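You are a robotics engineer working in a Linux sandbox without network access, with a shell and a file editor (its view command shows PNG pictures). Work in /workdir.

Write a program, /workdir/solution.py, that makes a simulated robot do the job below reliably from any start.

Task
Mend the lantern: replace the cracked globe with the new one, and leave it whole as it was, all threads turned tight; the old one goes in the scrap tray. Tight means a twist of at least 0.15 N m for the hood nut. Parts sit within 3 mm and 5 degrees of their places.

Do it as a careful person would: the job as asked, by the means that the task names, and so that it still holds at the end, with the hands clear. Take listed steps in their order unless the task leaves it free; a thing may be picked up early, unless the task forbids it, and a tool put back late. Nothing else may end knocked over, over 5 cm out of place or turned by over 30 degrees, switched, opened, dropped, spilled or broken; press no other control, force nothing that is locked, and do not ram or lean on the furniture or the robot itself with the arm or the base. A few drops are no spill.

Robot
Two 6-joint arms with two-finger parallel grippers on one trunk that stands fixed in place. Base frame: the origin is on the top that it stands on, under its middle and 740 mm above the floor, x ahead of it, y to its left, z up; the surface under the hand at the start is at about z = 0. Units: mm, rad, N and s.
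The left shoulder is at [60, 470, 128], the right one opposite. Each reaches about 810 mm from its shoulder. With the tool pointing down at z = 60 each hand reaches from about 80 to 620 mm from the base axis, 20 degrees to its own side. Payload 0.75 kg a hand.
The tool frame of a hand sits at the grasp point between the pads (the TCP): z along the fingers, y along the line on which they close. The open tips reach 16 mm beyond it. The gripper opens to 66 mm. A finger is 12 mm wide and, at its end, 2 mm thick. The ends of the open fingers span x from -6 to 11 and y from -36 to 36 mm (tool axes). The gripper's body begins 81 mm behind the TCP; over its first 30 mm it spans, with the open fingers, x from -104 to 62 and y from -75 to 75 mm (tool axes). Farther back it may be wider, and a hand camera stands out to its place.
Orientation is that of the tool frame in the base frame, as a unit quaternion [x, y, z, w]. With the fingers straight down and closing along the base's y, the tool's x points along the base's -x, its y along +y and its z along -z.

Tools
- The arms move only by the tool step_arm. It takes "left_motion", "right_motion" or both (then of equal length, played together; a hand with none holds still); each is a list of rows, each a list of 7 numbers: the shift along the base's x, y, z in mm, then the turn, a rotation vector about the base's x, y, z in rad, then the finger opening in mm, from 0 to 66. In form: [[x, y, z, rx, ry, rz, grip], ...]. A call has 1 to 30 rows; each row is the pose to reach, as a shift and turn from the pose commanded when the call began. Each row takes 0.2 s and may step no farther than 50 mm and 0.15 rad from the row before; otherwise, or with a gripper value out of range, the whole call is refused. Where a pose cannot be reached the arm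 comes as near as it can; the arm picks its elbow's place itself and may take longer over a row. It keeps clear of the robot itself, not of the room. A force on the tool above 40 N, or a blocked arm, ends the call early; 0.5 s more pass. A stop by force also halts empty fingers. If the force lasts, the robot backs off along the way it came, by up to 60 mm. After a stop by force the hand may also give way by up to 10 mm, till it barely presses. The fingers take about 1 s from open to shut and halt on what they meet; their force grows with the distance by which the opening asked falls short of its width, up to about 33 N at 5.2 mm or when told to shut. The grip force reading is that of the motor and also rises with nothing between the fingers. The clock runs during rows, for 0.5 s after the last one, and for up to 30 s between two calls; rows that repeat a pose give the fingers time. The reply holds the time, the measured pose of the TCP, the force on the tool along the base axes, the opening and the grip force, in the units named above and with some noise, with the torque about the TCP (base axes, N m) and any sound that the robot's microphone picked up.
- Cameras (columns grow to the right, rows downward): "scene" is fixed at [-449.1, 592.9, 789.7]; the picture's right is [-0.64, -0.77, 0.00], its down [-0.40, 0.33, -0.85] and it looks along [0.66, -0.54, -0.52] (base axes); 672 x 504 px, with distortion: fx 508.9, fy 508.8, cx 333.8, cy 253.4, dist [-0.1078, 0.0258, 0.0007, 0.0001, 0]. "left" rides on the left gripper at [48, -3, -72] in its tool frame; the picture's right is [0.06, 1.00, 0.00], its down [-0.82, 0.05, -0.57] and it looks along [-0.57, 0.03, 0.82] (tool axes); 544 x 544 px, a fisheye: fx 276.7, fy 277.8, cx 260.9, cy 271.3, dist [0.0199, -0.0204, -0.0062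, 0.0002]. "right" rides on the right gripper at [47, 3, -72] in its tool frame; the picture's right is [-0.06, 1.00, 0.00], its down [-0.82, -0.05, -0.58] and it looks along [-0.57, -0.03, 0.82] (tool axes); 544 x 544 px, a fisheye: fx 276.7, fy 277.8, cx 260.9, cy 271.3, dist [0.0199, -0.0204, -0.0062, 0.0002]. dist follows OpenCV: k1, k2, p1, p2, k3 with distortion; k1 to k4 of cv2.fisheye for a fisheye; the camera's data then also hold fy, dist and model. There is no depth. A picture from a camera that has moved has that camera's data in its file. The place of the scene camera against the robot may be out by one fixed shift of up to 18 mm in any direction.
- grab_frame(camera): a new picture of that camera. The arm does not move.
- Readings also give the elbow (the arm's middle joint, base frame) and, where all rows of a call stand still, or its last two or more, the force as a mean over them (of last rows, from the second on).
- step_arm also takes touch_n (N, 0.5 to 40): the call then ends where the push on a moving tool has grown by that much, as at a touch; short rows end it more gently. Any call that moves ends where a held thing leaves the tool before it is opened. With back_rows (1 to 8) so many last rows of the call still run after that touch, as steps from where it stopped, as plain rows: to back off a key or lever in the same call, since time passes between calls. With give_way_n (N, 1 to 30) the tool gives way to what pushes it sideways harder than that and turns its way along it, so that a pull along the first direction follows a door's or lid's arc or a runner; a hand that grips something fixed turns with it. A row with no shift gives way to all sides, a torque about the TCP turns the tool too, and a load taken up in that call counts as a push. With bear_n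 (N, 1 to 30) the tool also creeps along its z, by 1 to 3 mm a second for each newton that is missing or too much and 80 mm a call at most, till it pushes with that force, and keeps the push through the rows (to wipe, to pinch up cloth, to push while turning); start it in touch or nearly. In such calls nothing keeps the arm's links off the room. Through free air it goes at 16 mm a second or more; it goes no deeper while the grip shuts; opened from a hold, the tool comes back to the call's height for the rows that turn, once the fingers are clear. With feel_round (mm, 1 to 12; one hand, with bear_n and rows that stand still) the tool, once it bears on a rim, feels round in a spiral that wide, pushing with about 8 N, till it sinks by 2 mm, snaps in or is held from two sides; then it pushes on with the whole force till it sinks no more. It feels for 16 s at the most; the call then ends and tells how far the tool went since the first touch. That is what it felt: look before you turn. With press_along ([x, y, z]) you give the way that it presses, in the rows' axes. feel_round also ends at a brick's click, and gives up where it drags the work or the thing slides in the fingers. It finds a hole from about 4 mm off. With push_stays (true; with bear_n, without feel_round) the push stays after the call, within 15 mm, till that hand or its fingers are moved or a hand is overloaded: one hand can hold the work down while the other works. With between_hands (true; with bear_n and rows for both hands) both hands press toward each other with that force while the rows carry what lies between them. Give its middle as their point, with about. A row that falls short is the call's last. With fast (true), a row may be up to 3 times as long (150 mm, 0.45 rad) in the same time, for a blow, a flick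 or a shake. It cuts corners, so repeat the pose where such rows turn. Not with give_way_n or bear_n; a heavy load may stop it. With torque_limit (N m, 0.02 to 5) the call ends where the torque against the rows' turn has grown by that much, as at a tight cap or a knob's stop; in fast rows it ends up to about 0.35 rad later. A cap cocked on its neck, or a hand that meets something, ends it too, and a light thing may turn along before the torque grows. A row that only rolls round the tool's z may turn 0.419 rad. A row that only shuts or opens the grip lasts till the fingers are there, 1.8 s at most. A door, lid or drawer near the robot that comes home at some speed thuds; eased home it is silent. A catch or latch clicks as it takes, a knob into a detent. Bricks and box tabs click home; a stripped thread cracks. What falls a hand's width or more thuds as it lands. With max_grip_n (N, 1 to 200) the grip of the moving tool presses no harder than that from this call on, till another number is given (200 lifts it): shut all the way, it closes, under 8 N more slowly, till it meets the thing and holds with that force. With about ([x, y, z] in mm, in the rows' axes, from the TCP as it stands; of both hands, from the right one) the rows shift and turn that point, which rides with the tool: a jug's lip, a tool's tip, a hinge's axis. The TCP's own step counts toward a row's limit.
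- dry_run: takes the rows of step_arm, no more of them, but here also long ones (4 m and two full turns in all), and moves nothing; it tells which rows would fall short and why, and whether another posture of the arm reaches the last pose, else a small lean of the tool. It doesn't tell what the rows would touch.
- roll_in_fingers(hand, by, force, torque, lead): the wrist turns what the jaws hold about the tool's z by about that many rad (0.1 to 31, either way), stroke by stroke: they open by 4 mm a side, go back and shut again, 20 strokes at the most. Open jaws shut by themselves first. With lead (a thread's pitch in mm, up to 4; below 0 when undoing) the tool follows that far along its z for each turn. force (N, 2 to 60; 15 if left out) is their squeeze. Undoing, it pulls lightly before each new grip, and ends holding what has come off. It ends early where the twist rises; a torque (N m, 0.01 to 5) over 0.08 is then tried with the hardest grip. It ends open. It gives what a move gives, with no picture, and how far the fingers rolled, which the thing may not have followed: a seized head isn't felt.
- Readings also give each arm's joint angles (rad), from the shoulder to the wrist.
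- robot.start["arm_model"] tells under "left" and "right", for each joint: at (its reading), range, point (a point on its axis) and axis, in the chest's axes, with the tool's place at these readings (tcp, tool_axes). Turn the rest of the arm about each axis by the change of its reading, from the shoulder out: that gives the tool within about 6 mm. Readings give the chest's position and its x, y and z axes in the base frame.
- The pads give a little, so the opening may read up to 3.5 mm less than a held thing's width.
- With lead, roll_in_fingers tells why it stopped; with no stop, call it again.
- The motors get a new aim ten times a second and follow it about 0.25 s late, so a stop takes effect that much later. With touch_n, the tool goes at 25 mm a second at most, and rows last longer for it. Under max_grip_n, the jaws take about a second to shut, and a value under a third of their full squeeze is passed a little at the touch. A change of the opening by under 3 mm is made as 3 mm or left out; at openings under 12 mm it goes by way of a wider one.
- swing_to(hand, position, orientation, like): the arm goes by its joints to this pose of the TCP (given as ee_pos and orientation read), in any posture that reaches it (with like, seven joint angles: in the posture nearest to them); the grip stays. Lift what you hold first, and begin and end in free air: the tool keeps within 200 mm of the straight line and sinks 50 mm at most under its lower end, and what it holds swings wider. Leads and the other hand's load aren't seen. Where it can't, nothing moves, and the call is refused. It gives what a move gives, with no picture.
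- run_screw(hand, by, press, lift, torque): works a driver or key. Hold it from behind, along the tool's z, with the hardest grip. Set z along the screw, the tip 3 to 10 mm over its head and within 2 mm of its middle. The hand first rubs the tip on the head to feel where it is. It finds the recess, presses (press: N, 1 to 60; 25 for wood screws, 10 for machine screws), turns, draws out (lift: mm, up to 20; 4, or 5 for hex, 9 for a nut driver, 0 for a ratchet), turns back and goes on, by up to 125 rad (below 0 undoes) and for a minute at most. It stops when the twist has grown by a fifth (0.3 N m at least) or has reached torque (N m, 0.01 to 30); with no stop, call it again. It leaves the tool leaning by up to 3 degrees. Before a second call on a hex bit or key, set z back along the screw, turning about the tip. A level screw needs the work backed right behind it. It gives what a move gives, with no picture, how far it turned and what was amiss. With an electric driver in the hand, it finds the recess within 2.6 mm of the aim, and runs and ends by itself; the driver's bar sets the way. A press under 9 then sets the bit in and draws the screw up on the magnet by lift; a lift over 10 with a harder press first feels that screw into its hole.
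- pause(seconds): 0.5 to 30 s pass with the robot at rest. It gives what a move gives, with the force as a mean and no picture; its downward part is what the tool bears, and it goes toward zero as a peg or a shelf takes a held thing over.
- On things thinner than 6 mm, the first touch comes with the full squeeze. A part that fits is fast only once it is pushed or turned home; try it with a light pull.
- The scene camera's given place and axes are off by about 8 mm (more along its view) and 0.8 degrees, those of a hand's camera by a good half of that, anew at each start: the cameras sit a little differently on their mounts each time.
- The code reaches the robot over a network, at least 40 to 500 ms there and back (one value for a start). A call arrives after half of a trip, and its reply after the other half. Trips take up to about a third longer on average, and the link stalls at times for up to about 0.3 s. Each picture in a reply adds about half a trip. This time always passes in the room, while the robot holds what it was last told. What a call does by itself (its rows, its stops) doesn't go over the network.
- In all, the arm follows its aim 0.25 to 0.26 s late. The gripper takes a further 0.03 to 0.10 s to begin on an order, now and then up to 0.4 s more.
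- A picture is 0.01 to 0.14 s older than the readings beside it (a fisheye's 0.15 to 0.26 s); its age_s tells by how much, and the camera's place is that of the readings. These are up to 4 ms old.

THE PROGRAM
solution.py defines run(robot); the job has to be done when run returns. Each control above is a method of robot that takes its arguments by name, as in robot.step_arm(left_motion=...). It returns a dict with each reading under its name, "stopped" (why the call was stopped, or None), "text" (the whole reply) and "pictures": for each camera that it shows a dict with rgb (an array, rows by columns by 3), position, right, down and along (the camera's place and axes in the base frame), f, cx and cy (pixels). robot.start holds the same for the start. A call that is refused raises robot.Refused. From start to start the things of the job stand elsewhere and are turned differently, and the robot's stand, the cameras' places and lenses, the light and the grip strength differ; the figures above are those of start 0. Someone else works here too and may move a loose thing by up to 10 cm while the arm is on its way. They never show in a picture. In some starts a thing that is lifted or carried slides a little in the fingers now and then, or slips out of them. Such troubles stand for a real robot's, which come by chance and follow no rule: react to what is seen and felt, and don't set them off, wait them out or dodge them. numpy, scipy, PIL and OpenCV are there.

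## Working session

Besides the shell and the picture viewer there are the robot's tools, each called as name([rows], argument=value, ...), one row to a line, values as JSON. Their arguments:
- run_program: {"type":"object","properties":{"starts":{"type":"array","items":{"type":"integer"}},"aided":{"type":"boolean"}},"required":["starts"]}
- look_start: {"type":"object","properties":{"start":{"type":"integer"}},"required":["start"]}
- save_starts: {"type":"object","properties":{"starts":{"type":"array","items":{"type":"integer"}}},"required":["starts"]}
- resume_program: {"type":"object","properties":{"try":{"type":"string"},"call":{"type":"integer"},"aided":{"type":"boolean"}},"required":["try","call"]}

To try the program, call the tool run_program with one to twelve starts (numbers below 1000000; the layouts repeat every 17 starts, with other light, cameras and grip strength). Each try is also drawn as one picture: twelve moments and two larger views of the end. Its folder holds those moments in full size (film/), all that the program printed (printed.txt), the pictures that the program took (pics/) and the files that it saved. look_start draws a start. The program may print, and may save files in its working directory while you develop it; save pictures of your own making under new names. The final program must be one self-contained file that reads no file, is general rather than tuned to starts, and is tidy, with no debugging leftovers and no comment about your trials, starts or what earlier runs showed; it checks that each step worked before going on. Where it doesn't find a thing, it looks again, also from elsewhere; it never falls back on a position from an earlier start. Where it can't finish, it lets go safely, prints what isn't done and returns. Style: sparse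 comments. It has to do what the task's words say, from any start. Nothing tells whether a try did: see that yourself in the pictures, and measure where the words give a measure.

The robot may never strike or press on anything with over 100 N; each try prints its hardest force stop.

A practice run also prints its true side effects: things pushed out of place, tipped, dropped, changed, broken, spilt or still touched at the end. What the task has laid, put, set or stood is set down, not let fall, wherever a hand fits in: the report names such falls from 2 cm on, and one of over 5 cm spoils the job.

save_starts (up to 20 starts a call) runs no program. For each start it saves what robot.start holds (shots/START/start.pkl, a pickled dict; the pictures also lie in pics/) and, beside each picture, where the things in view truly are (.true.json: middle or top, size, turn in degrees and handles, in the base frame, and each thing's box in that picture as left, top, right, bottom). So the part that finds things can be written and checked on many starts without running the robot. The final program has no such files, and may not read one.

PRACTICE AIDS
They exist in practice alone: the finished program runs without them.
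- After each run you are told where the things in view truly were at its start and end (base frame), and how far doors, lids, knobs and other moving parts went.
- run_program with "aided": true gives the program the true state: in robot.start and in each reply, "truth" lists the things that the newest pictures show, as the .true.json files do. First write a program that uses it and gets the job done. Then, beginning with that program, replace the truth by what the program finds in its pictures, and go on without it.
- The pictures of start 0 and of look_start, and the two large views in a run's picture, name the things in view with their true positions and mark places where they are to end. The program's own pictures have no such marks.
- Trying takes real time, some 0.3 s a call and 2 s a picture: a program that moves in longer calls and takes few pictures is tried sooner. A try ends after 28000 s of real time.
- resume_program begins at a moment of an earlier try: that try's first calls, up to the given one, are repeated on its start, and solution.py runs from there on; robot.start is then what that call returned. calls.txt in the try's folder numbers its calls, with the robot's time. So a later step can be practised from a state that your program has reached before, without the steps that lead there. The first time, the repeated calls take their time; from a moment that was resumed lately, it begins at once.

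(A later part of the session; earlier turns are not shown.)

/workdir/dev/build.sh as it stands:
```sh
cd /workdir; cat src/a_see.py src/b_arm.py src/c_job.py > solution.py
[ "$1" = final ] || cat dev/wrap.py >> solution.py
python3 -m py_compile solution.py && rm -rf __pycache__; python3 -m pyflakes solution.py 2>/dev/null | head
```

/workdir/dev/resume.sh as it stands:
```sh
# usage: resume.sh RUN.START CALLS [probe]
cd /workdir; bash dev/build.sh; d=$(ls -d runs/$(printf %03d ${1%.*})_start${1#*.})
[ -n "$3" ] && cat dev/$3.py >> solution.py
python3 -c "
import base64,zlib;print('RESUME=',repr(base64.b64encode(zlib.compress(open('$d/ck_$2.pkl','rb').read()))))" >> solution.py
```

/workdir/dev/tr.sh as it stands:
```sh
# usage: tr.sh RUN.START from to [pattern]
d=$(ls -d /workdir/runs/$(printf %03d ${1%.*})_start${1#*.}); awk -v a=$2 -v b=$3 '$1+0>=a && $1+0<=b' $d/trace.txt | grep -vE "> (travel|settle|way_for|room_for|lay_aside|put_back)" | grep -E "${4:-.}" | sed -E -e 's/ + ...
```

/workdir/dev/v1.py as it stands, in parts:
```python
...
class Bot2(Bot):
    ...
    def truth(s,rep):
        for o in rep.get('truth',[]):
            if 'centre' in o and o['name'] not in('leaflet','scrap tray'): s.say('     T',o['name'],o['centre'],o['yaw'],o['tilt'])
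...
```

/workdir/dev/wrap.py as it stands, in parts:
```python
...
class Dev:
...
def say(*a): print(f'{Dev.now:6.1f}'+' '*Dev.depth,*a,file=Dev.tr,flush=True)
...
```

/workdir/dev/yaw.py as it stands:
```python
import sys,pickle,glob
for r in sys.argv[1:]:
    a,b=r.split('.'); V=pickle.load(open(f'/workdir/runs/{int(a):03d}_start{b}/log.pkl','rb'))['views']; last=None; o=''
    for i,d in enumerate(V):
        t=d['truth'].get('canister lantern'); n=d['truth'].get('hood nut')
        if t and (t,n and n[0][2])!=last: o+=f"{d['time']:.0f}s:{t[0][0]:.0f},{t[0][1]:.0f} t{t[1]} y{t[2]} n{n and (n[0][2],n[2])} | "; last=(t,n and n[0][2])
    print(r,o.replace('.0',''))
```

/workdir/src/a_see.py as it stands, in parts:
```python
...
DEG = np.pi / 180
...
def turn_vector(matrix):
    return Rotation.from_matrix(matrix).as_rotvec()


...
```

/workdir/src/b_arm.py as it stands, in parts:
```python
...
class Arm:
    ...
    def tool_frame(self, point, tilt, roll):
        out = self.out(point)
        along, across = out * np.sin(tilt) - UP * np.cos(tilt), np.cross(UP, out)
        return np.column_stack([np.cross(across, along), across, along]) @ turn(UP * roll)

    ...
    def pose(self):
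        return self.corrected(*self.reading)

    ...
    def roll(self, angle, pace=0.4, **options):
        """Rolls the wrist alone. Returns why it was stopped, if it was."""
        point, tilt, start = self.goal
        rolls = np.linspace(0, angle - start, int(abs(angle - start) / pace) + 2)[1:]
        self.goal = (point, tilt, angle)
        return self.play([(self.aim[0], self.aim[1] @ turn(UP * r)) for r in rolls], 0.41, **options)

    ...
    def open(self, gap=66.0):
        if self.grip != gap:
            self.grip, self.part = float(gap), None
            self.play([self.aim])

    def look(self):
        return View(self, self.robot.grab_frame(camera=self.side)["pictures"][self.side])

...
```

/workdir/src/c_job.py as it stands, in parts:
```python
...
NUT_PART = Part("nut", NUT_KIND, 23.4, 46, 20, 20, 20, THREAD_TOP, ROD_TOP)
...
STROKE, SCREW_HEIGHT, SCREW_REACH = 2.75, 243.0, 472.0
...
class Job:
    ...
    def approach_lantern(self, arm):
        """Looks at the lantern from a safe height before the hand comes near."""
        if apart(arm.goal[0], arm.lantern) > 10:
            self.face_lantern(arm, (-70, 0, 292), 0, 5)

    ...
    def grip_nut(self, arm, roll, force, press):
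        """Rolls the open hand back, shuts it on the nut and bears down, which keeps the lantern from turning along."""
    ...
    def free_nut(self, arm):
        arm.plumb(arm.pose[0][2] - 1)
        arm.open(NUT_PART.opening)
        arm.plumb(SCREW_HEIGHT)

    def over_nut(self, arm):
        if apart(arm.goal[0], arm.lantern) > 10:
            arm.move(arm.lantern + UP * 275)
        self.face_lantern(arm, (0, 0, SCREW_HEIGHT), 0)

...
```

```bash
cd /workdir; python3 dev/yaw.py 21.0; F=1 W=200 bash dev/tr.sh 21.0 835 975 | grep -vE "grip_nut|free_nut|find" | sed -E 's/rot \[[^ ]* [^ ]* ([^]]*)\]/rz \1/; s/trim \[[^]]*\]//; s/ r \[[^ ]* [^ ]* / z/' | cut -c1-150 | tail -42;  grep -A14 "^ *[0-9.]* *stopped" runs/021_start0/trace.txt | head -30 | cut -c1-200
```

```text
21.0 746s:177,-131 t0 y-39 n(238, -39) | 778s:177,-130 t0 y-39 n(237, 12) | 800s:177,-132 t0 y-38 n(236, 59) | 819s:176,-131 t0 y-39 n(235, 97) | 839s:175,-133 t0 y-39 n(235, 133) | 862s:174,-135 t0 y-38 n(234, 169) | 894s:173,-135 t0 y-38 n(233, -154) | 929s:180,-143 t0 y-47 n(232, -70) | 
 838.9 roll z243.] t0 r-2.75 off [-0.6 -0.5 0.8] rz -0.6  gap 45.8 F [-1.4, -2.3, -0.8] Tz -0.11
 838.9 take_bearing r slack [0.9 -0.9 1.5] rise -3.4 lantern [165.1 -139.4] true [230.0, 140.0, 39.0] tilt 0
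 841.5 z243.] t0 r-2.75 off [1.3 -1. 0.9] rz -0.3  gap 45.8 F [0.9, 2.8, 1.7] Tz -0.09
 842.9 z243.] t0 r-2.75 off [1.3 -0.9 0.8] rz -0.3  gap 45.8 F [1.6, 5.3, 2.6] Tz -0.06
 844.2 z243.] t0 r-2.75 off [0.8 -0.6 -0.4] rz -0.3  gap 45.8 F [2.3, 6.8, 3.1] Tz -0.03
 845.8 shut z243.] t0 r-2.75 off [0.3 0.3 -0.3] rz -0.1  gap 23.5 F [1.3, 3.9, 1.1] Tz 0.08
 847.5 z228.7] t0 r-2.75 off [0. 0.8 13.7] rz -0.1  gap 23.2 F [0.9, 2.5, 18.0] Tz 0.1
 852.1 roll z228.7] t0 r2.75 off [0.7 2.8 10.4] rz 0.6  gap 23.0 F [0.8, 3.8, 12.8] Tz 0.13
 853.6 z238.1] t0 r2.75 off [-2.1 3. 1.] rz 0.1  gap 22.8 F [-2.1, -2.2, -0.3] Tz 0.05
 855.2 open z238.1] t0 r2.75 off [-4.4 2.2 -0.7] rz 0.1  gap 45.8 F [-2.6, -5.4, -3.8] Tz 0.05
 856.6 z243.] t0 r2.75 off [-4.2 2.4 -1.6] rz 0.1  gap 45.8 F [-2.8, -7.4, -4.9] Tz 0.05
 861.5 roll z243.] t0 r-2.75 off [-1.5 1.6 -1.4] rz -0.4  gap 45.8 F [0.1, 2.0, 2.1] Tz -0.08
 861.5 take_bearing r slack [0.9 -1. 1.3] rise -3.4 lantern [164. -141.1] true [230.0, 140.0, 39.0] tilt 0
 864.3 shut z243.] t0 r-2.75 off [-1.7 1.3 -1.6] rz -0.1  gap 23.5 F [0.0, -0.1, 2.2] Tz 0.03
 866.3 z227.4] t0 r-2.75 off [-1.1 1. 13.1] rz -0.1  gap 23.0 F [0.0, 1.2, 21.6] Tz -0.04
 883.9 roll z227.4] t0 r2.75 off [1.3 4.9 10.] rz 0.8  gap 22.8 F [-0.8, 2.7, 10.1] Tz 0.11
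 885.4 z236.4] t0 r2.75 off [-1.4 4.3 0.7] rz 0.4  gap 22.8 F [-2.6, -3.5, 0.3] Tz 0.11
 887.4 open z236.4] t0 r2.75 off [-1.3 4.4 0.8] rz 0.4  gap 45.8 F [-0.7, 0.2, 0.2] Tz -0.06
 889.1 z243.] t0 r2.75 off [-2.6 1.6 -2.4] rz 0.2  gap 45.8 F [-1.7, -5.2, -4.2] Tz 0.06
 894.0 roll z243.] t0 r-2.75 off [-2.9 0.7 -1.9] rz -1.  gap 45.8 F [-0.1, 0.6, -1.2] Tz -0.09
 894.0 take_bearing r slack [0.9 -1. 1.4] rise -3.5 lantern [163.1 -141.6] true [230.0, 140.0, 39.0] tilt 0
 897.3 shut z243.] t0 r-2.75 off [-3.2 1.3 -2.] rz -0.3  gap 23.5 F [-0.6, -2.3, 0.4] Tz -0.09
 899.3 z227.] t0 r-2.75 off [-2.4 1.2 13.2] rz -0.1  gap 23.0 F [-2.4, -2.1, 19.7] Tz -0.05
 919.4 roll z227.] t0 r2.75 off [2.1 2.9 8.1] rz 0.7  gap 18.5 F [-1.0, 3.6, 8.1] Tz 0.09
 920.9 z234.1] t0 r2.75 off [-1.6 3.2 0.7] rz 0.6  gap 18.0 F [-1.4, -1.5, 0.1] Tz 0.11
 922.5 open z234.1] t0 r2.75 off [-2.9 4.1 1.9] rz 0.3  gap 45.8 F [-3.6, -4.2, 2.6] Tz 0.03
 924.0 z243.] t0 r2.75 off [-4.7 2.6 -2.6] rz 0.3  gap 46.0 F [-2.1, -5.7, -3.8] Tz 0.1
 929.0 roll z243.] t0 r-2.75 off [-2.8 1.2 -1.9] rz -0.8  gap 46.0 F [-1.3, -2.0, -0.5] Tz -0.07
 929.0 take_bearing r slack [1. -1. 1.4] rise -3.5 lantern [168.2 -149.5] true [230.0, 140.0, 39.0] tilt 0
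 929.0 Traceback (most recent call last):
```

```bash
cd /workdir; cat > dev/p20.py <<'E'

def yaws():
    n,l=Dev.truth['hood nut'],Dev.truth['canister lantern']
    return f"nut {n['yaw']} lan {l['yaw']} rel {n['yaw']-l['yaw']} tilt {l.get('tilt')} at {n['centre']}"
def report(j,arm,look=True):
    if look: j.look(arm)
    r=arm.reply; say('P',f"roll {arm.goal[2]:.2f} lag {turn_vector(arm.pose[1]@arm.tool_frame(*arm.goal).T)[2]/DEG:.1f} z {arm.pose[0][2]:.1f} gap {arm.gap} F {r['right_ft_force']} Tz {r['right_wrist_torque'][2]}",yaws() if look else '')
def screw_on(self):
    arm=self.fitter
    if not getattr(self,'six',0):
        arm.open(NUT_PART.opening); self.approach_lantern(arm); self.over_nut(arm)
        for k in range(6):
            self.grip_nut(arm,-STROKE,15,4); arm.roll(STROKE); self.free_nut(arm)
        self.grip_nut(arm,-STROKE,15,4); arm.roll(1.2); self.free_nut(arm); arm.roll(-1.0)
        self.six=1; return
    say('P',Dev.truth['hood nut'])
    self.grip_nut(arm,-1.0,40,8); report(self,arm)
    for k in range(24):
        arm.roll(arm.goal[2]+(0.3 if k<2 else 0.06)); report(self,arm)
        if arm.reply['right_wrist_torque'][2]>0.55: break
    self.free_nut(arm); report(self,arm)
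    self.grip_nut(arm,0.5,40,10); report(self,arm)
    for k in range(14):
        arm.roll(arm.goal[2]-0.04); report(self,arm)
    self.free_nut(arm); self.tight=True
Job.screw_on=screw_on
E
bash dev/resume.sh 20.0 363 p20
```

```text
(no output)
```

resume_program(try="020_start0", call=363, aided=true)

```text
start 0: the program ran to its end; ended at 1004 s after 185 calls; force stops 0; side effects: none; picture: runs/022_start0/film.png
truly, at the start (base frame, mm): canister lantern middle [178.0, -130.0, 118.0], turned -40.0 degrees; new globe middle [166.0, -319.0, 35.0], turned 104.0 degrees; lantern hood middle [169.0, -141.0, 206.0], turned -40.0 degrees; hood nut middle [169.0, -141.0, 232.0], turned -40.0 degrees; cracked globe middle [169.0, -141.0, 159.0], turned -40.0 degrees; scrap tray top [235.0, 155.0, 4.0], turned -110.0 degrees; leaflet middle [445.0, -377.0, 133.0], turned -79.0 degrees
truly, at the end (base frame, mm): canister lantern middle [186.0, -124.0, 118.0], turned -53.0 degrees; new globe middle [176.0, -134.0, 159.0], turned 106.0 degrees; lantern hood middle [176.0, -133.0, 206.0], turned -51.0 degrees; hood nut middle [175.0, -133.0, 232.0], turned -73.0 degrees; cracked globe middle [230.0, 140.0, 39.0], turned -36.0 degrees; scrap tray top [235.0, 155.0, 4.0], turned -110.0 degrees; leaflet middle [445.0, -377.0, 133.0], turned -79.0 degrees
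sim 1003 real 495 calls 548 views 52
```

```bash
cd /workdir; grep -E " P |CK" runs/022_start0/trace.txt | sed 's/  */ /g; s/\.0,/,/g; s/\.0 / /g' | cut -c7-220
```

```text
 next_step CK 363 screw_on 
 next_step CK 451 screw_on 
 P {'name': 'hood nut', 'centre': [173, -135, 232.0], 'size': [25, 24, 20.0], 'yaw': 9, 'tilt': 0, 'foot_top_z': [222, 242.0]}
 P roll -1.00 lag -0.4 z 242.9 gap 23.8 F [0.9, 1.5, 12.8] Tz -0.03 nut 9 lan -47 rel 56 tilt 0 at [174, -134, 232.0]
 P roll -0.70 lag 0.4 z 242.8 gap 23.8 F [0.3, 1.9, 11.7] Tz 0.11 nut -7 lan -47 rel 40 tilt 0 at [174, -134, 232.0]
 P roll -0.40 lag 0.4 z 242.6 gap 23.8 F [-1.8, -2.9, 6.4] Tz 0.13 nut -24 lan -47 rel 23 tilt 0 at [174, -134, 232.0]
 P roll -0.34 lag 0.3 z 242.6 gap 23.8 F [-2, -4.7, 6.5] Tz 0.12 nut -27 lan -47 rel 20 tilt 0 at [174, -134, 232.0]
 P roll -0.28 lag 0.2 z 242.6 gap 23.8 F [-1.1, -1.6, 8.8] Tz 0.13 nut -31 lan -47 rel 16 tilt 0 at [174, -134, 232.0]
 roll -0.22 lag 0 z 242.6 gap 23.8 F [-0.7, -2.6, 9.0] Tz 0.12 nut -34 lan -47 rel 13 tilt 0 at [174, -134, 232.0]
 P roll -0.16 lag 0.1 z 242.4 gap 23.8 F [-1.6, -5.8, 7.2] Tz 0.14 nut -37 lan -47 rel 10 tilt 0 at [174, -134, 232.0]
 P roll -0.10 lag 0.3 z 242.4 gap 23.5 F [-2.2, -5.3, 6.0] Tz 0.15 nut -41 lan -47 rel 6 tilt 0 at [174, -134, 232.0]
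 P roll -0.04 lag 0.6 z 242.3 gap 23.5 F [-0.3, -2.6, 8.1] Tz 0.11 nut -44 lan -47 rel 3 tilt 0 at [174, -134, 232.0]
 P roll 0.02 lag -0.2 z 242.3 gap 23.5 F [-1.7, -7, 4.6] Tz 0.15 nut -48 lan -47 rel -1 tilt 0 at [174, -134, 232.0]
 P roll 0.08 lag 0.6 z 242.3 gap 23.5 F [-1.6, -5.3, 5.0] Tz 0.14 nut -50 lan -47 rel -3 tilt 0 at [174, -134, 232.0]
 P roll 0.14 lag 0.5 z 242.2 gap 23.5 F [-1.1, -2.8, 8.7] Tz 0.19 nut -54 lan -47 rel -7 tilt 0 at [174, -134, 232.0]
 P roll 0.20 lag 0.6 z 242.2 gap 23.5 F [-0.2, 0.8, 9.3] Tz 0.15 nut -57 lan -47 rel -10 tilt 0 at [174, -134, 232.0]
 P roll 0.26 lag 0.8 z 242.1 gap 23.5 F [-2.6, -2.6, 6.4] Tz 0.18 nut -59 lan -47 rel -12 tilt 0 at [174, -134, 232.0]
 P roll 0.32 lag 0.4 z 242 gap 23 F [-2, -2.9, 7.1] Tz 0.15 nut -59 lan -47 rel -12 tilt 0 at [174, -134, 232.0]
 P roll 0.38 lag 0.6 z 241.8 gap 23 F [-2.5, -2.1, 7.0] Tz 0.23 nut -60 lan -47 rel -13 tilt 0 at [174, -134, 232.0]
 P roll 0.44 lag 0.8 z 241.8 gap 23 F [-0.2, -1.1, 5.5] Tz 0.25 nut -63 lan -47 rel -16 tilt 0 at [174, -134, 232.0]
 P roll 0.50 lag 0.9 z 241.7 gap 23 F [0.1, 1.5, 10.8] Tz 0.29 nut -65 lan -47 rel -18 tilt 0 at [174, -134, 232.0]
 P roll 0.56 lag 0.6 z 241.6 gap 23 F [0.8, 0.6, 6.7] Tz 0.37 nut -68 lan -47 rel -21 tilt 0 at [174, -134, 232.0]
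 roll 0.62 lag 0.9 z 241.6 gap 23 F [-0.2, -1.9, 5.0] Tz 0.37 nut -70 lan -47 rel -23 tilt 0 at [174, -134, 232.0]
 P roll 0.68 lag 1 z 241.5 gap 23 F [-0.2, 0.2, 7.8] Tz 0.42 nut -72 lan -48 rel -24 tilt 0 at [174, -134, 232.0]
 P roll 0.74 lag 1.1 z 241.5 gap 23 F [1.5, 1.5, 8.8] Tz 0.47 nut -75 lan -49 rel -26 tilt 0 at [174, -134, 232.0]
 P roll 0.80 lag 0.8 z 241.6 gap 23 F [1.1, 3.2, 9.6] Tz 0.47 nut -78 lan -51 rel -27 tilt 0 at [174, -133, 232.0]
 P roll 0.86 lag 1.2 z 241.5 gap 23 F [1.4, 2.7, 10.6] Tz 0.47 nut -80 lan -51 rel -29 tilt 0 at [174, -133, 232.0]
 P roll 0.92 lag 0.8 z 241.4 gap 23.2 F [1.7, 3.6, 9.1] Tz 0.46 nut -83 lan -54 rel -29 tilt 0 at [174, -133, 232.0]
 P roll 0.92 lag 0.2 z 241 gap 46 F [-2.3, -4.8, -4.0] Tz 0.11 nut -84 lan -54 rel -30 tilt 0 at [174, -134, 232.0]
 P roll 0.50 lag -0.4 z 243.2 gap 24 F [-0.9, -0.4, 12.6] Tz -0.05 nut -84 lan -54 rel -30 tilt 0 at [175, -132, 232.0]
 P roll 0.46 lag -0.7 z 242.9 gap 24 F [-0.4, 1.1, 14.0] Tz -0.2 nut -84 lan -54 rel -30 tilt 0 at [175, -133, 232.0]
 P roll 0.42 lag -0.9 z 242.8 gap 23.8 F [-1.6, -1.2, 10.1] Tz -0.3 nut -84 lan -54 rel -30 tilt 0 at [175, -133, 232.0]
 P roll 0.38 lag -0.6 z 242.6 gap 23.5 F [-2.9, -5.2, 7.2] Tz -0.18 nut -84 lan -54 rel -30 tilt 0 at [175, -133, 232.0]
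 P roll 0.34 lag -0.7 z 242.4 gap 23.5 F [-1.4, -1.4, 9.1] Tz -0.18 nut -84 lan -54 rel -30 tilt 0 at [175, -133, 232.0]
 P roll 0.30 lag -0.5 z 242.2 gap 23 F [-2.3, -3.6, 8.5] Tz -0.19 nut -84 lan -54 rel -30 tilt 0 at [175, -133, 232.0]
 P roll 0.26 lag -0.5 z 242 gap 23 F [-2.2, -6, 6.4] Tz -0.17 nut -83 lan -54 rel -29 tilt 0 at [175, -133, 232.0]
 P roll 0.22 lag -0.5 z 241.8 gap 23 F [-2.4, -4.6, 6.5] Tz -0.27 nut -83 lan -54 rel -29 tilt 0 at [175, -133, 232.0]
 roll 0.18 lag -0.8 z 241.7 gap 23 F [-0.7, -1, 10.7] Tz -0.26 nut -83 lan -54 rel -29 tilt 0 at [175, -132, 232.0]
 P roll 0.14 lag -1 z 241.7 gap 23 F [-1.9, -0.1, 8.0] Tz -0.36 nut -83 lan -54 rel -29 tilt 0 at [175, -132, 232.0]
 P roll 0.10 lag -1.2 z 241.6 gap 23 F [-2.8, -4.1, 5.8] Tz -0.44 nut -82 lan -54 rel -28 tilt 0 at [175, -132, 232.0]
 P roll 0.06 lag -1 z 241.5 gap 23 F [-1.7, -0.2, 9.3] Tz -0.42 nut -80 lan -53 rel -27 tilt 0 at [176, -132, 232.0]
 P roll 0.02 lag -1.2 z 241.5 gap 23 F [-1.9, -1.9, 6.6] Tz -0.39 nut -78 lan -53 rel -25 tilt 0 at [176, -132, 232.0]
 P roll -0.02 lag -1.5 z 241.6 gap 23 F [-1.9, -3.1, 6.1] Tz -0.33 nut -76 lan -53 rel -23 tilt 0 at [176, -132, 232.0]
 roll -0.06 lag -0.7 z 241.6 gap 23 F [-0.1, 0, 9.0] Tz -0.28 nut -73 lan -53 rel -20 tilt 0 at [176, -132, 232.0]
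 next_step CK 546 None 
```

```bash
cd /workdir; ls; ls dev src runs; wc -l src/*.py; cat src/b_arm.py
```

```text
dev
pics
runs
shots
solution.py
src
start0
view
dev:
build.sh
c1.py
c2.py
c3.py
c4.py
c5.py
c6.py
c7.py
cam0.py
chk1.py
chk2.py
crop.py
e1.py
e10.py
e2.py
e3.py
e4.py
e5.py
e6.py
e7.py
e8.py
e9.py
ed.py
fingfit.py
fit1.pkl
lib0.py
m.py
mk.sh
modelfit.py
mont.py
mv.py
off.py
p1.py
p20.py
probe.sh
q.py
rep.py
resume.sh
rp.py
sag.pkl
sag.py
src_019
t.sh
t1.py
t2.py
t3.py
t4.py
t5.py
t6.py
tr.sh
u.py
v0.py
v1.py
w.py
wrap.py
yaw.py

runs:
002_start6
003_start15
003_start5
004_start15
004_start5
005_start5
006_start5
007_start5
008_start5
009_start5
010_start5
011_start5
012_start5
013_start5
013_start6
013_start8
014_start11
014_start5
015_start1
015_start5
015_start6
016_start7
016_start8
017_start7
017_start8
018_start1
018_start5
018_start6
019_start1
019_start4
019_start5
019_start6
020_start0
020_start1
020_start4
020_start5
021_start0
022_start0

src:
a_see.py
b_arm.py
c_job.py
  481 src/a_see.py
  309 src/b_arm.py
  422 src/c_job.py
 1212 total


# ---------------------------------------------------------------- arms

SAFE_HEIGHT = 305.0


class Trouble(Exception):
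    """A step did not work."""


class Slipped(Trouble):
    """The held part has left the fingers."""


class Arm:
    """One arm. A pose is the grasp point, the tool's tilt away from the shoulder (0 is down) and its roll."""

    def __init__(self, robot, side):
        self.robot, self.side = robot, side
        model = robot.start["arm_model"][side]
        joints = np.array(model["point"], float)
        self.shoulder = joints[1] + robot.start["chest position"]
        self.upper, self.fore = norm(joints[3] - joints[1]), norm(joints[5] - joints[3])
        self.hand = norm(model["tcp"] - joints[5])
        self.slack, self.rise, self.lantern = np.zeros(3), 0.0, np.zeros(3)
        self.doubt = np.diag([4.0, 4, 4, 8, 1000, 1000]) ** 2
        self.trim, self.twist = np.zeros(3), np.zeros(3)
        self.grip, self.part, self.hold = 66.0, None, None
        self.take_reading(robot.start)
        self.sighted_from = self.reading
        self.restart()
        point, tool = self.reading
        self.aim = (point + 6.5 * UP, turn(turn_onto(tool[:, 2], -UP)) @ tool)

        picture = robot.start["pictures"][side]
        self.lens, self.gains = Fisheye(picture), np.ones(3, np.float32)
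        axes = Rotation.from_matrix(np.column_stack([picture[k] for k in ("right", "down", "along")])).as_matrix()
        self.mount = (self.reading[1].T @ axes, (picture["position"] - self.reading[0]) @ self.reading[1])

    def take_reading(self, reply):
        self.reply = reply
        self.reading = (np.array(reply[self.side + "_ee_pos"], float),
                        Rotation.from_quat(reply[self.side + "_orientation"]).as_matrix())
        self.gap = reply[self.side + "_finger_gap"]

    def restart(self):
        """Takes the measured pose as the commanded one."""
        self.aim = self.reading
        point, tool = self.pose
        tilt = self.tilt_of(point, tool)
        self.goal = (point, tilt, turn_vector(self.tool_frame(point, tilt, 0).T @ tool)[2])

    def out(self, point):
        return unit((point - self.shoulder) * FLAT)

    def basis(self, point):
        """Away from the shoulder, across, up."""
        return np.column_stack([self.out(point), np.cross(UP, self.out(point)), UP])

    def station(self, distance, heading, height):
        """A point by its distance from the shoulder and its heading, turned from ahead toward the other arm."""
        sideways = -np.sign(self.shoulder[1]) * np.sin(heading)
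        return self.shoulder * FLAT + [distance * np.cos(heading), distance * sideways, height]

    def tilt_of(self, point, tool):
        return np.arctan2(tool[:, 2] @ self.out(point), -tool[2, 2])

    def tool_frame(self, point, tilt, roll):
        out = self.out(point)
        along, across = out * np.sin(tilt) - UP * np.cos(tilt), np.cross(UP, out)
        return np.column_stack([np.cross(across, along), across, along]) @ turn(UP * roll)

    def links(self, point, tilt):
        """Elbow and wrist."""
        wrist = point - self.hand * (self.out(point) * np.sin(tilt) - UP * np.cos(tilt))
        span = norm(wrist - self.shoulder)
        bend = np.arccos(np.clip((self.upper ** 2 + span ** 2 - self.fore ** 2) / (2 * self.upper * span), -1, 1))
        elbow = self.shoulder + self.upper * turn(np.cross(self.out(point), UP) * bend) @ unit(wrist - self.shoulder)
        return elbow, wrist

    def sag(self, point, tilt):
        """How far above a point the hand has to be sent."""
        return 0.06 * (norm(self.links(point, tilt)[1] - self.shoulder) - 280) - self.rise

    def posture(self, point, tilt):
        """How far the wrist is from the shoulder, and how much it is bent."""
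        elbow, wrist = self.links(point + UP * self.sag(point, tilt), tilt + self.slack[0])
        span, forearm, out = wrist - self.shoulder, wrist - elbow, self.out(point)
        return norm(span) * (span @ out > 70), np.arctan2(forearm @ out, -forearm[2]) - tilt - self.slack[0]

    def reaches(self, point, tilt):
        span, bend = self.posture(point, tilt)
        return 150 < span < self.upper + self.fore - 15 and 0.06 < bend < 2.1

    def clearance(self, point, tilt):
        """How near the middle of the forearm and hand comes to the lantern's tip."""
        elbow, wrist = self.links(point, tilt)
        line = np.vstack([np.linspace(elbow, wrist, 60), np.linspace(wrist, point, 40)])
        return norm(line - self.lantern - UP * np.minimum(line[:, 2:], ROD_TOP), axis=1).min()

    def slack_axes(self, point, tool):
        """The axes about which the hand may be turned against its readings: pitch, forearm, tool."""
        elbow, wrist = self.links(point, self.tilt_of(point, tool))
        return np.column_stack([np.cross(UP, self.out(point)), unit(wrist - elbow), tool[:, 2]])

    def corrected(self, point, tool):
        return point + UP * self.rise, turn(self.slack_axes(point, tool) @ self.slack) @ tool

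    @property
    def pose(self):
        return self.corrected(*self.reading)

    def take_bearing(self, view, fit):
        """Kalman update of slack, rise and the lantern's place from one sight of it, standing upright on the table."""
        point, tool = view.reading
        top, axis = (fit.foot + 200 * fit.axis - view.tcp) @ view.tool, fit.axis @ view.tool
        axes = self.slack_axes(point, tool)

        def residual(x):
            frame = turn(axes @ x[:3] * DEG) @ tool
            return np.r_[point + frame @ top + [-x[4], -x[5], x[3] - 200], (frame @ axis)[:2] / DEG]

        moved = norm(point - self.sighted_from[0]) + 200 * norm(tool[:, 2] - self.sighted_from[1][:, 2])
        self.sighted_from = view.reading
        self.doubt += np.diag([0.1, 0.1, 0.1, 0.3, 0.3, 0.3] + moved * np.array([3, 3, 2, 15, 10, 10]) / 1000) ** 2
        x = np.r_[self.slack / DEG, self.rise, self.lantern[:2]]
        r = residual(x)
        if norm(r[:2]) > 6:
            self.doubt[4:, 4:] += np.eye(2) * norm(r[:2]) ** 2
        slopes = np.column_stack([(residual(x + 0.01 * e) - r) / 0.01 for e in np.eye(6)])
        noise = np.diag([0.3, 0.3, 0.6, 0.4, 0.4] + (norm(top) / 100) ** 2 * np.array([0.5, 0.5, 0.7, 0.08, 0.08])) ** 2
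        gain = self.doubt @ slopes.T @ np.linalg.inv(slopes @ self.doubt @ slopes.T + noise)
        x, self.doubt = x - gain @ r, self.doubt - gain @ slopes @ self.doubt
        self.slack, self.rise, self.lantern = x[:3] * DEG, x[3], np.r_[x[4:], 0]

    def command(self, point, tilt, roll):
        tool = self.tool_frame(point, tilt, roll)
        tool = turn(self.slack_axes(point, tool) @ (self.twist - self.slack)) @ tool
        point = point + UP * self.sag(point, tilt) + self.basis(point) @ self.trim
        span = point - self.hand * tool[:, 2] - self.shoulder
        return point - unit(span) * max(0, norm(span) + 6 - self.upper - self.fore), tool

    def play(self, aims, largest_turn=0.13, **options):
        """Sends the hand through these commanded poses. Returns why it was stopped, if it was."""
        steps, last = [], self.aim
        for point, tool in aims:
            shift, swing = point - last[0], turn_vector(tool @ last[1].T)
            count = int(max(norm(shift) / 45, norm(swing) / largest_turn)) + 1
            steps += [(last[0] + shift * f, turn(swing * f) @ last[1]) for f in np.arange(1, count + 1) / count]
            last = point, tool
        while steps:
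            rows, before = [], self.aim
            for point, tool in steps[:30]:
                swing = turn_vector(tool @ before[1].T)
                if rows and norm(swing - rows[-1][3:6]) > 0.5:
                    break
                rows.append([*(point - before[0]).tolist(), *swing.tolist(), self.grip])
            self.aim, steps = steps[len(rows) - 1], steps[len(rows):]
            self.take_reading(self.robot.step_arm(**{self.side + "_motion": rows}, **options))
            if self.reply["stopped"]:
                self.restart()
                return self.reply["stopped"]
            if "out of reach" in self.reply["text"]:
                self.restart()
                self.aim = self.command(*self.goal)
                return "out of reach"
        return None

    def follow(self, goals, **options):
        self.goal = goals[-1]
        stop = self.play([self.command(*goal) for goal in goals], **options)
        if self.part and self.gap < self.part.width / 2:
            raise Slipped(f"the {self.part.name} slipped out of the {self.side} hand")
        if stop:
            raise Trouble(f"the {self.side} arm was stopped: {stop}")

    def path(self, start, end):
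        """An eased swing round the shoulder from one pose to another."""
        def polar(point, tilt, roll):
            x, y, _ = point - self.shoulder
            return np.array([np.hypot(x, y), np.arctan2(y, x), point[2], tilt, roll])

        a, b = polar(*start), polar(*end)
        count = int(max(norm(end[0] - start[0]) / 28, norm((b - a)[[1, 3, 4]]) / 0.08)) + 2
        poses = [a + (b - a) * (1 - np.cos(np.pi * k / count)) / 2 for k in range(1, count + 1)]
        return [(self.shoulder * FLAT + [d * np.cos(h), d * np.sin(h), z], tilt, roll) for d, h, z, tilt, roll in poses]

    def tilt_for(self, point, tilt):
        """That tilt, or the nearest with which the point is in reach."""
        tilts = [t for t in tilt + np.arange(-80, 81, 2) * DEG if -0.2 < t < 1.5 and self.reaches(point, t)]
        if not tilts:
            raise Trouble(f"{point.round()} is out of the {self.side} arm's reach")
        return min(tilts, key=lambda t: abs(t - tilt))

    def move(self, point, tilt=0.0, roll=0.0):
        end = (point, self.tilt_for(point, tilt), roll)
        self.follow(self.path(self.goal, end) + [end])

    def travel(self, point, tilt=0.0):
        """Goes to a point by way of a height that clears everything on the table."""
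        stops = [self.goal]
        if apart(point, self.goal[0]) > 25:
            for low, its_tilt, roll in (self.goal, (point, tilt, 0.0)):
                high = low * FLAT + UP * max(low[2], SAFE_HEIGHT)
                stops.append((high, self.tilt_for(high, its_tilt), roll))
        stops.append((point, self.tilt_for(point, tilt), 0.0))
        legs = [self.path(a, b) for a, b in zip(stops, stops[1:]) if norm(a[0] - b[0]) + abs(a[2] - b[2]) > 0.1]
        self.follow(sum(legs, []) + stops[-1:])

    def settle(self, point, tilt=0.0, roll=0.0, within=0.6, lead=6.0):
        """Comes to a pose exactly. It always comes in the same way, so that the joints' friction stays the same."""
        above = point + self.basis(point) @ [lead, lead, 15]
        for _ in range(4):
            self.follow([(p, tilt, roll) for p in (above, above, above, point + 10 * UP, point + 5 * UP, point, point)])
            at, tool = self.pose
            off, askew = (point - at) @ self.basis(point), turn_vector(self.tool_frame(point, tilt, roll) @ tool.T)
            if norm(off[:2]) < within and abs(off[2]) < 2.5 + within and norm(askew[:2]) < 0.8 * DEG:
                return
            axes = self.slack_axes(at, tool)
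            self.trim = (self.trim + off * [0.9, 0.8, 0.7]).clip(-15, 15)
            self.twist = (self.twist + np.linalg.solve(axes.T @ axes + 0.1 * np.eye(3), axes.T @ askew)).clip(-0.08, 0.08)

    def nudge(self, point):
        """A small correction toward a point, without leaving it."""
        aimed, tilt, roll = self.goal
        self.trim = (self.trim + 0.7 * (aimed - self.pose[0]) @ self.basis(point)).clip(-15, 15)
        self.follow([(point, tilt, roll)] * 2)

    def plumb(self, height, pace=5.0):
        """Goes straight up or down. Returns how far above that height the hand ends."""
        point, tilt, roll = self.goal
        heights = np.linspace(point[2], height, int(abs(height - point[2]) / pace) + 2)
        self.follow([(point * FLAT + z * UP, tilt, roll) for z in [*heights[1:], height]])
        return self.pose[0][2] - height

    def sink_to(self, height):
        """Goes down until the hand itself is at that height."""
        lag = self.plumb(height + 3) + 3
        if lag > 1.5:
            self.plumb(self.goal[0][2] - min(lag, 12))

    def touch_down(self, height):
        """Lowers the held part in small steps until it rests on something, which is expected at that height."""
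        lag = free = self.plumb(self.goal[0][2] - 4, 2)
        while self.load.foot[2] > height - 15:
            before, lag = lag, self.plumb(self.goal[0][2] - 3, 2)
            due = self.load.foot[2] < height + 2
            if lag - free > (3.5 if due else 8) and lag - before > (1.6 if due else 2.1):
                return True
            if lag - free > 16:
                break
            free = min(free + 0.3, lag)
        return False

    def draw(self, height):
        """A long way straight up or down, steering back to the line after each stretch."""
        stretch, rising, trim = 10, height > self.goal[0][2], self.trim.copy()
        self.trim[0] += 2 * rising
        while abs(height - self.goal[0][2]) > 0.1:
            self.plumb(self.goal[0][2] + np.clip(height - self.goal[0][2], -stretch, stretch), stretch / 4)
            point = self.goal[0]
            self.trim[0] = np.clip(self.trim[0] + 0.8 * (point - self.pose[0]) @ self.out(point), -15, 15)
            stretch = min(2 * stretch, 32)
        if rising:
            self.trim = trim

    def roll(self, angle, pace=0.4, **options):
        """Rolls the wrist alone. Returns why it was stopped, if it was."""
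        point, tilt, start = self.goal
        rolls = np.linspace(0, angle - start, int(abs(angle - start) / pace) + 2)[1:]
        self.goal = (point, tilt, angle)
        return self.play([(self.aim[0], self.aim[1] @ turn(UP * r)) for r in rolls], 0.41, **options)

    def shut(self, force):
        self.grip = 0.0
        self.play([self.aim], max_grip_n=force)
        return self.gap

    def open(self, gap=66.0):
        if self.grip != gap:
            self.grip, self.part = float(gap), None
            self.play([self.aim])

    def look(self):
        return View(self, self.robot.grab_frame(camera=self.side)["pictures"][self.side])

    def grasp(self, part, foot):
        """Shuts on a part that stands at foot. Returns whether it has it."""
        point, tool = self.pose
        if abs(self.shut(part.force) - part.width) > 3:
            self.open(part.opening)
            return False
        self.part, self.hold = part, Place((foot - point) @ tool * [1, 0, 1], UP @ tool * [1, 0, 1])
        return True

    @property
    def load(self):
        """Where the held part is."""
        point, tool = self.pose
        return Place(point + tool @ self.hold.foot, tool @ unit(self.hold.axis))

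    def carrying(self, foot):
        """The grasp point and tilt with which the held part stands upright at foot."""
        tilt = np.arctan2(-self.hold.axis[0], -self.hold.axis[2])
        point = foot
        for _ in range(3):
            point = foot - self.tool_frame(point, tilt, 0) @ self.hold.foot
        return point, tilt
```

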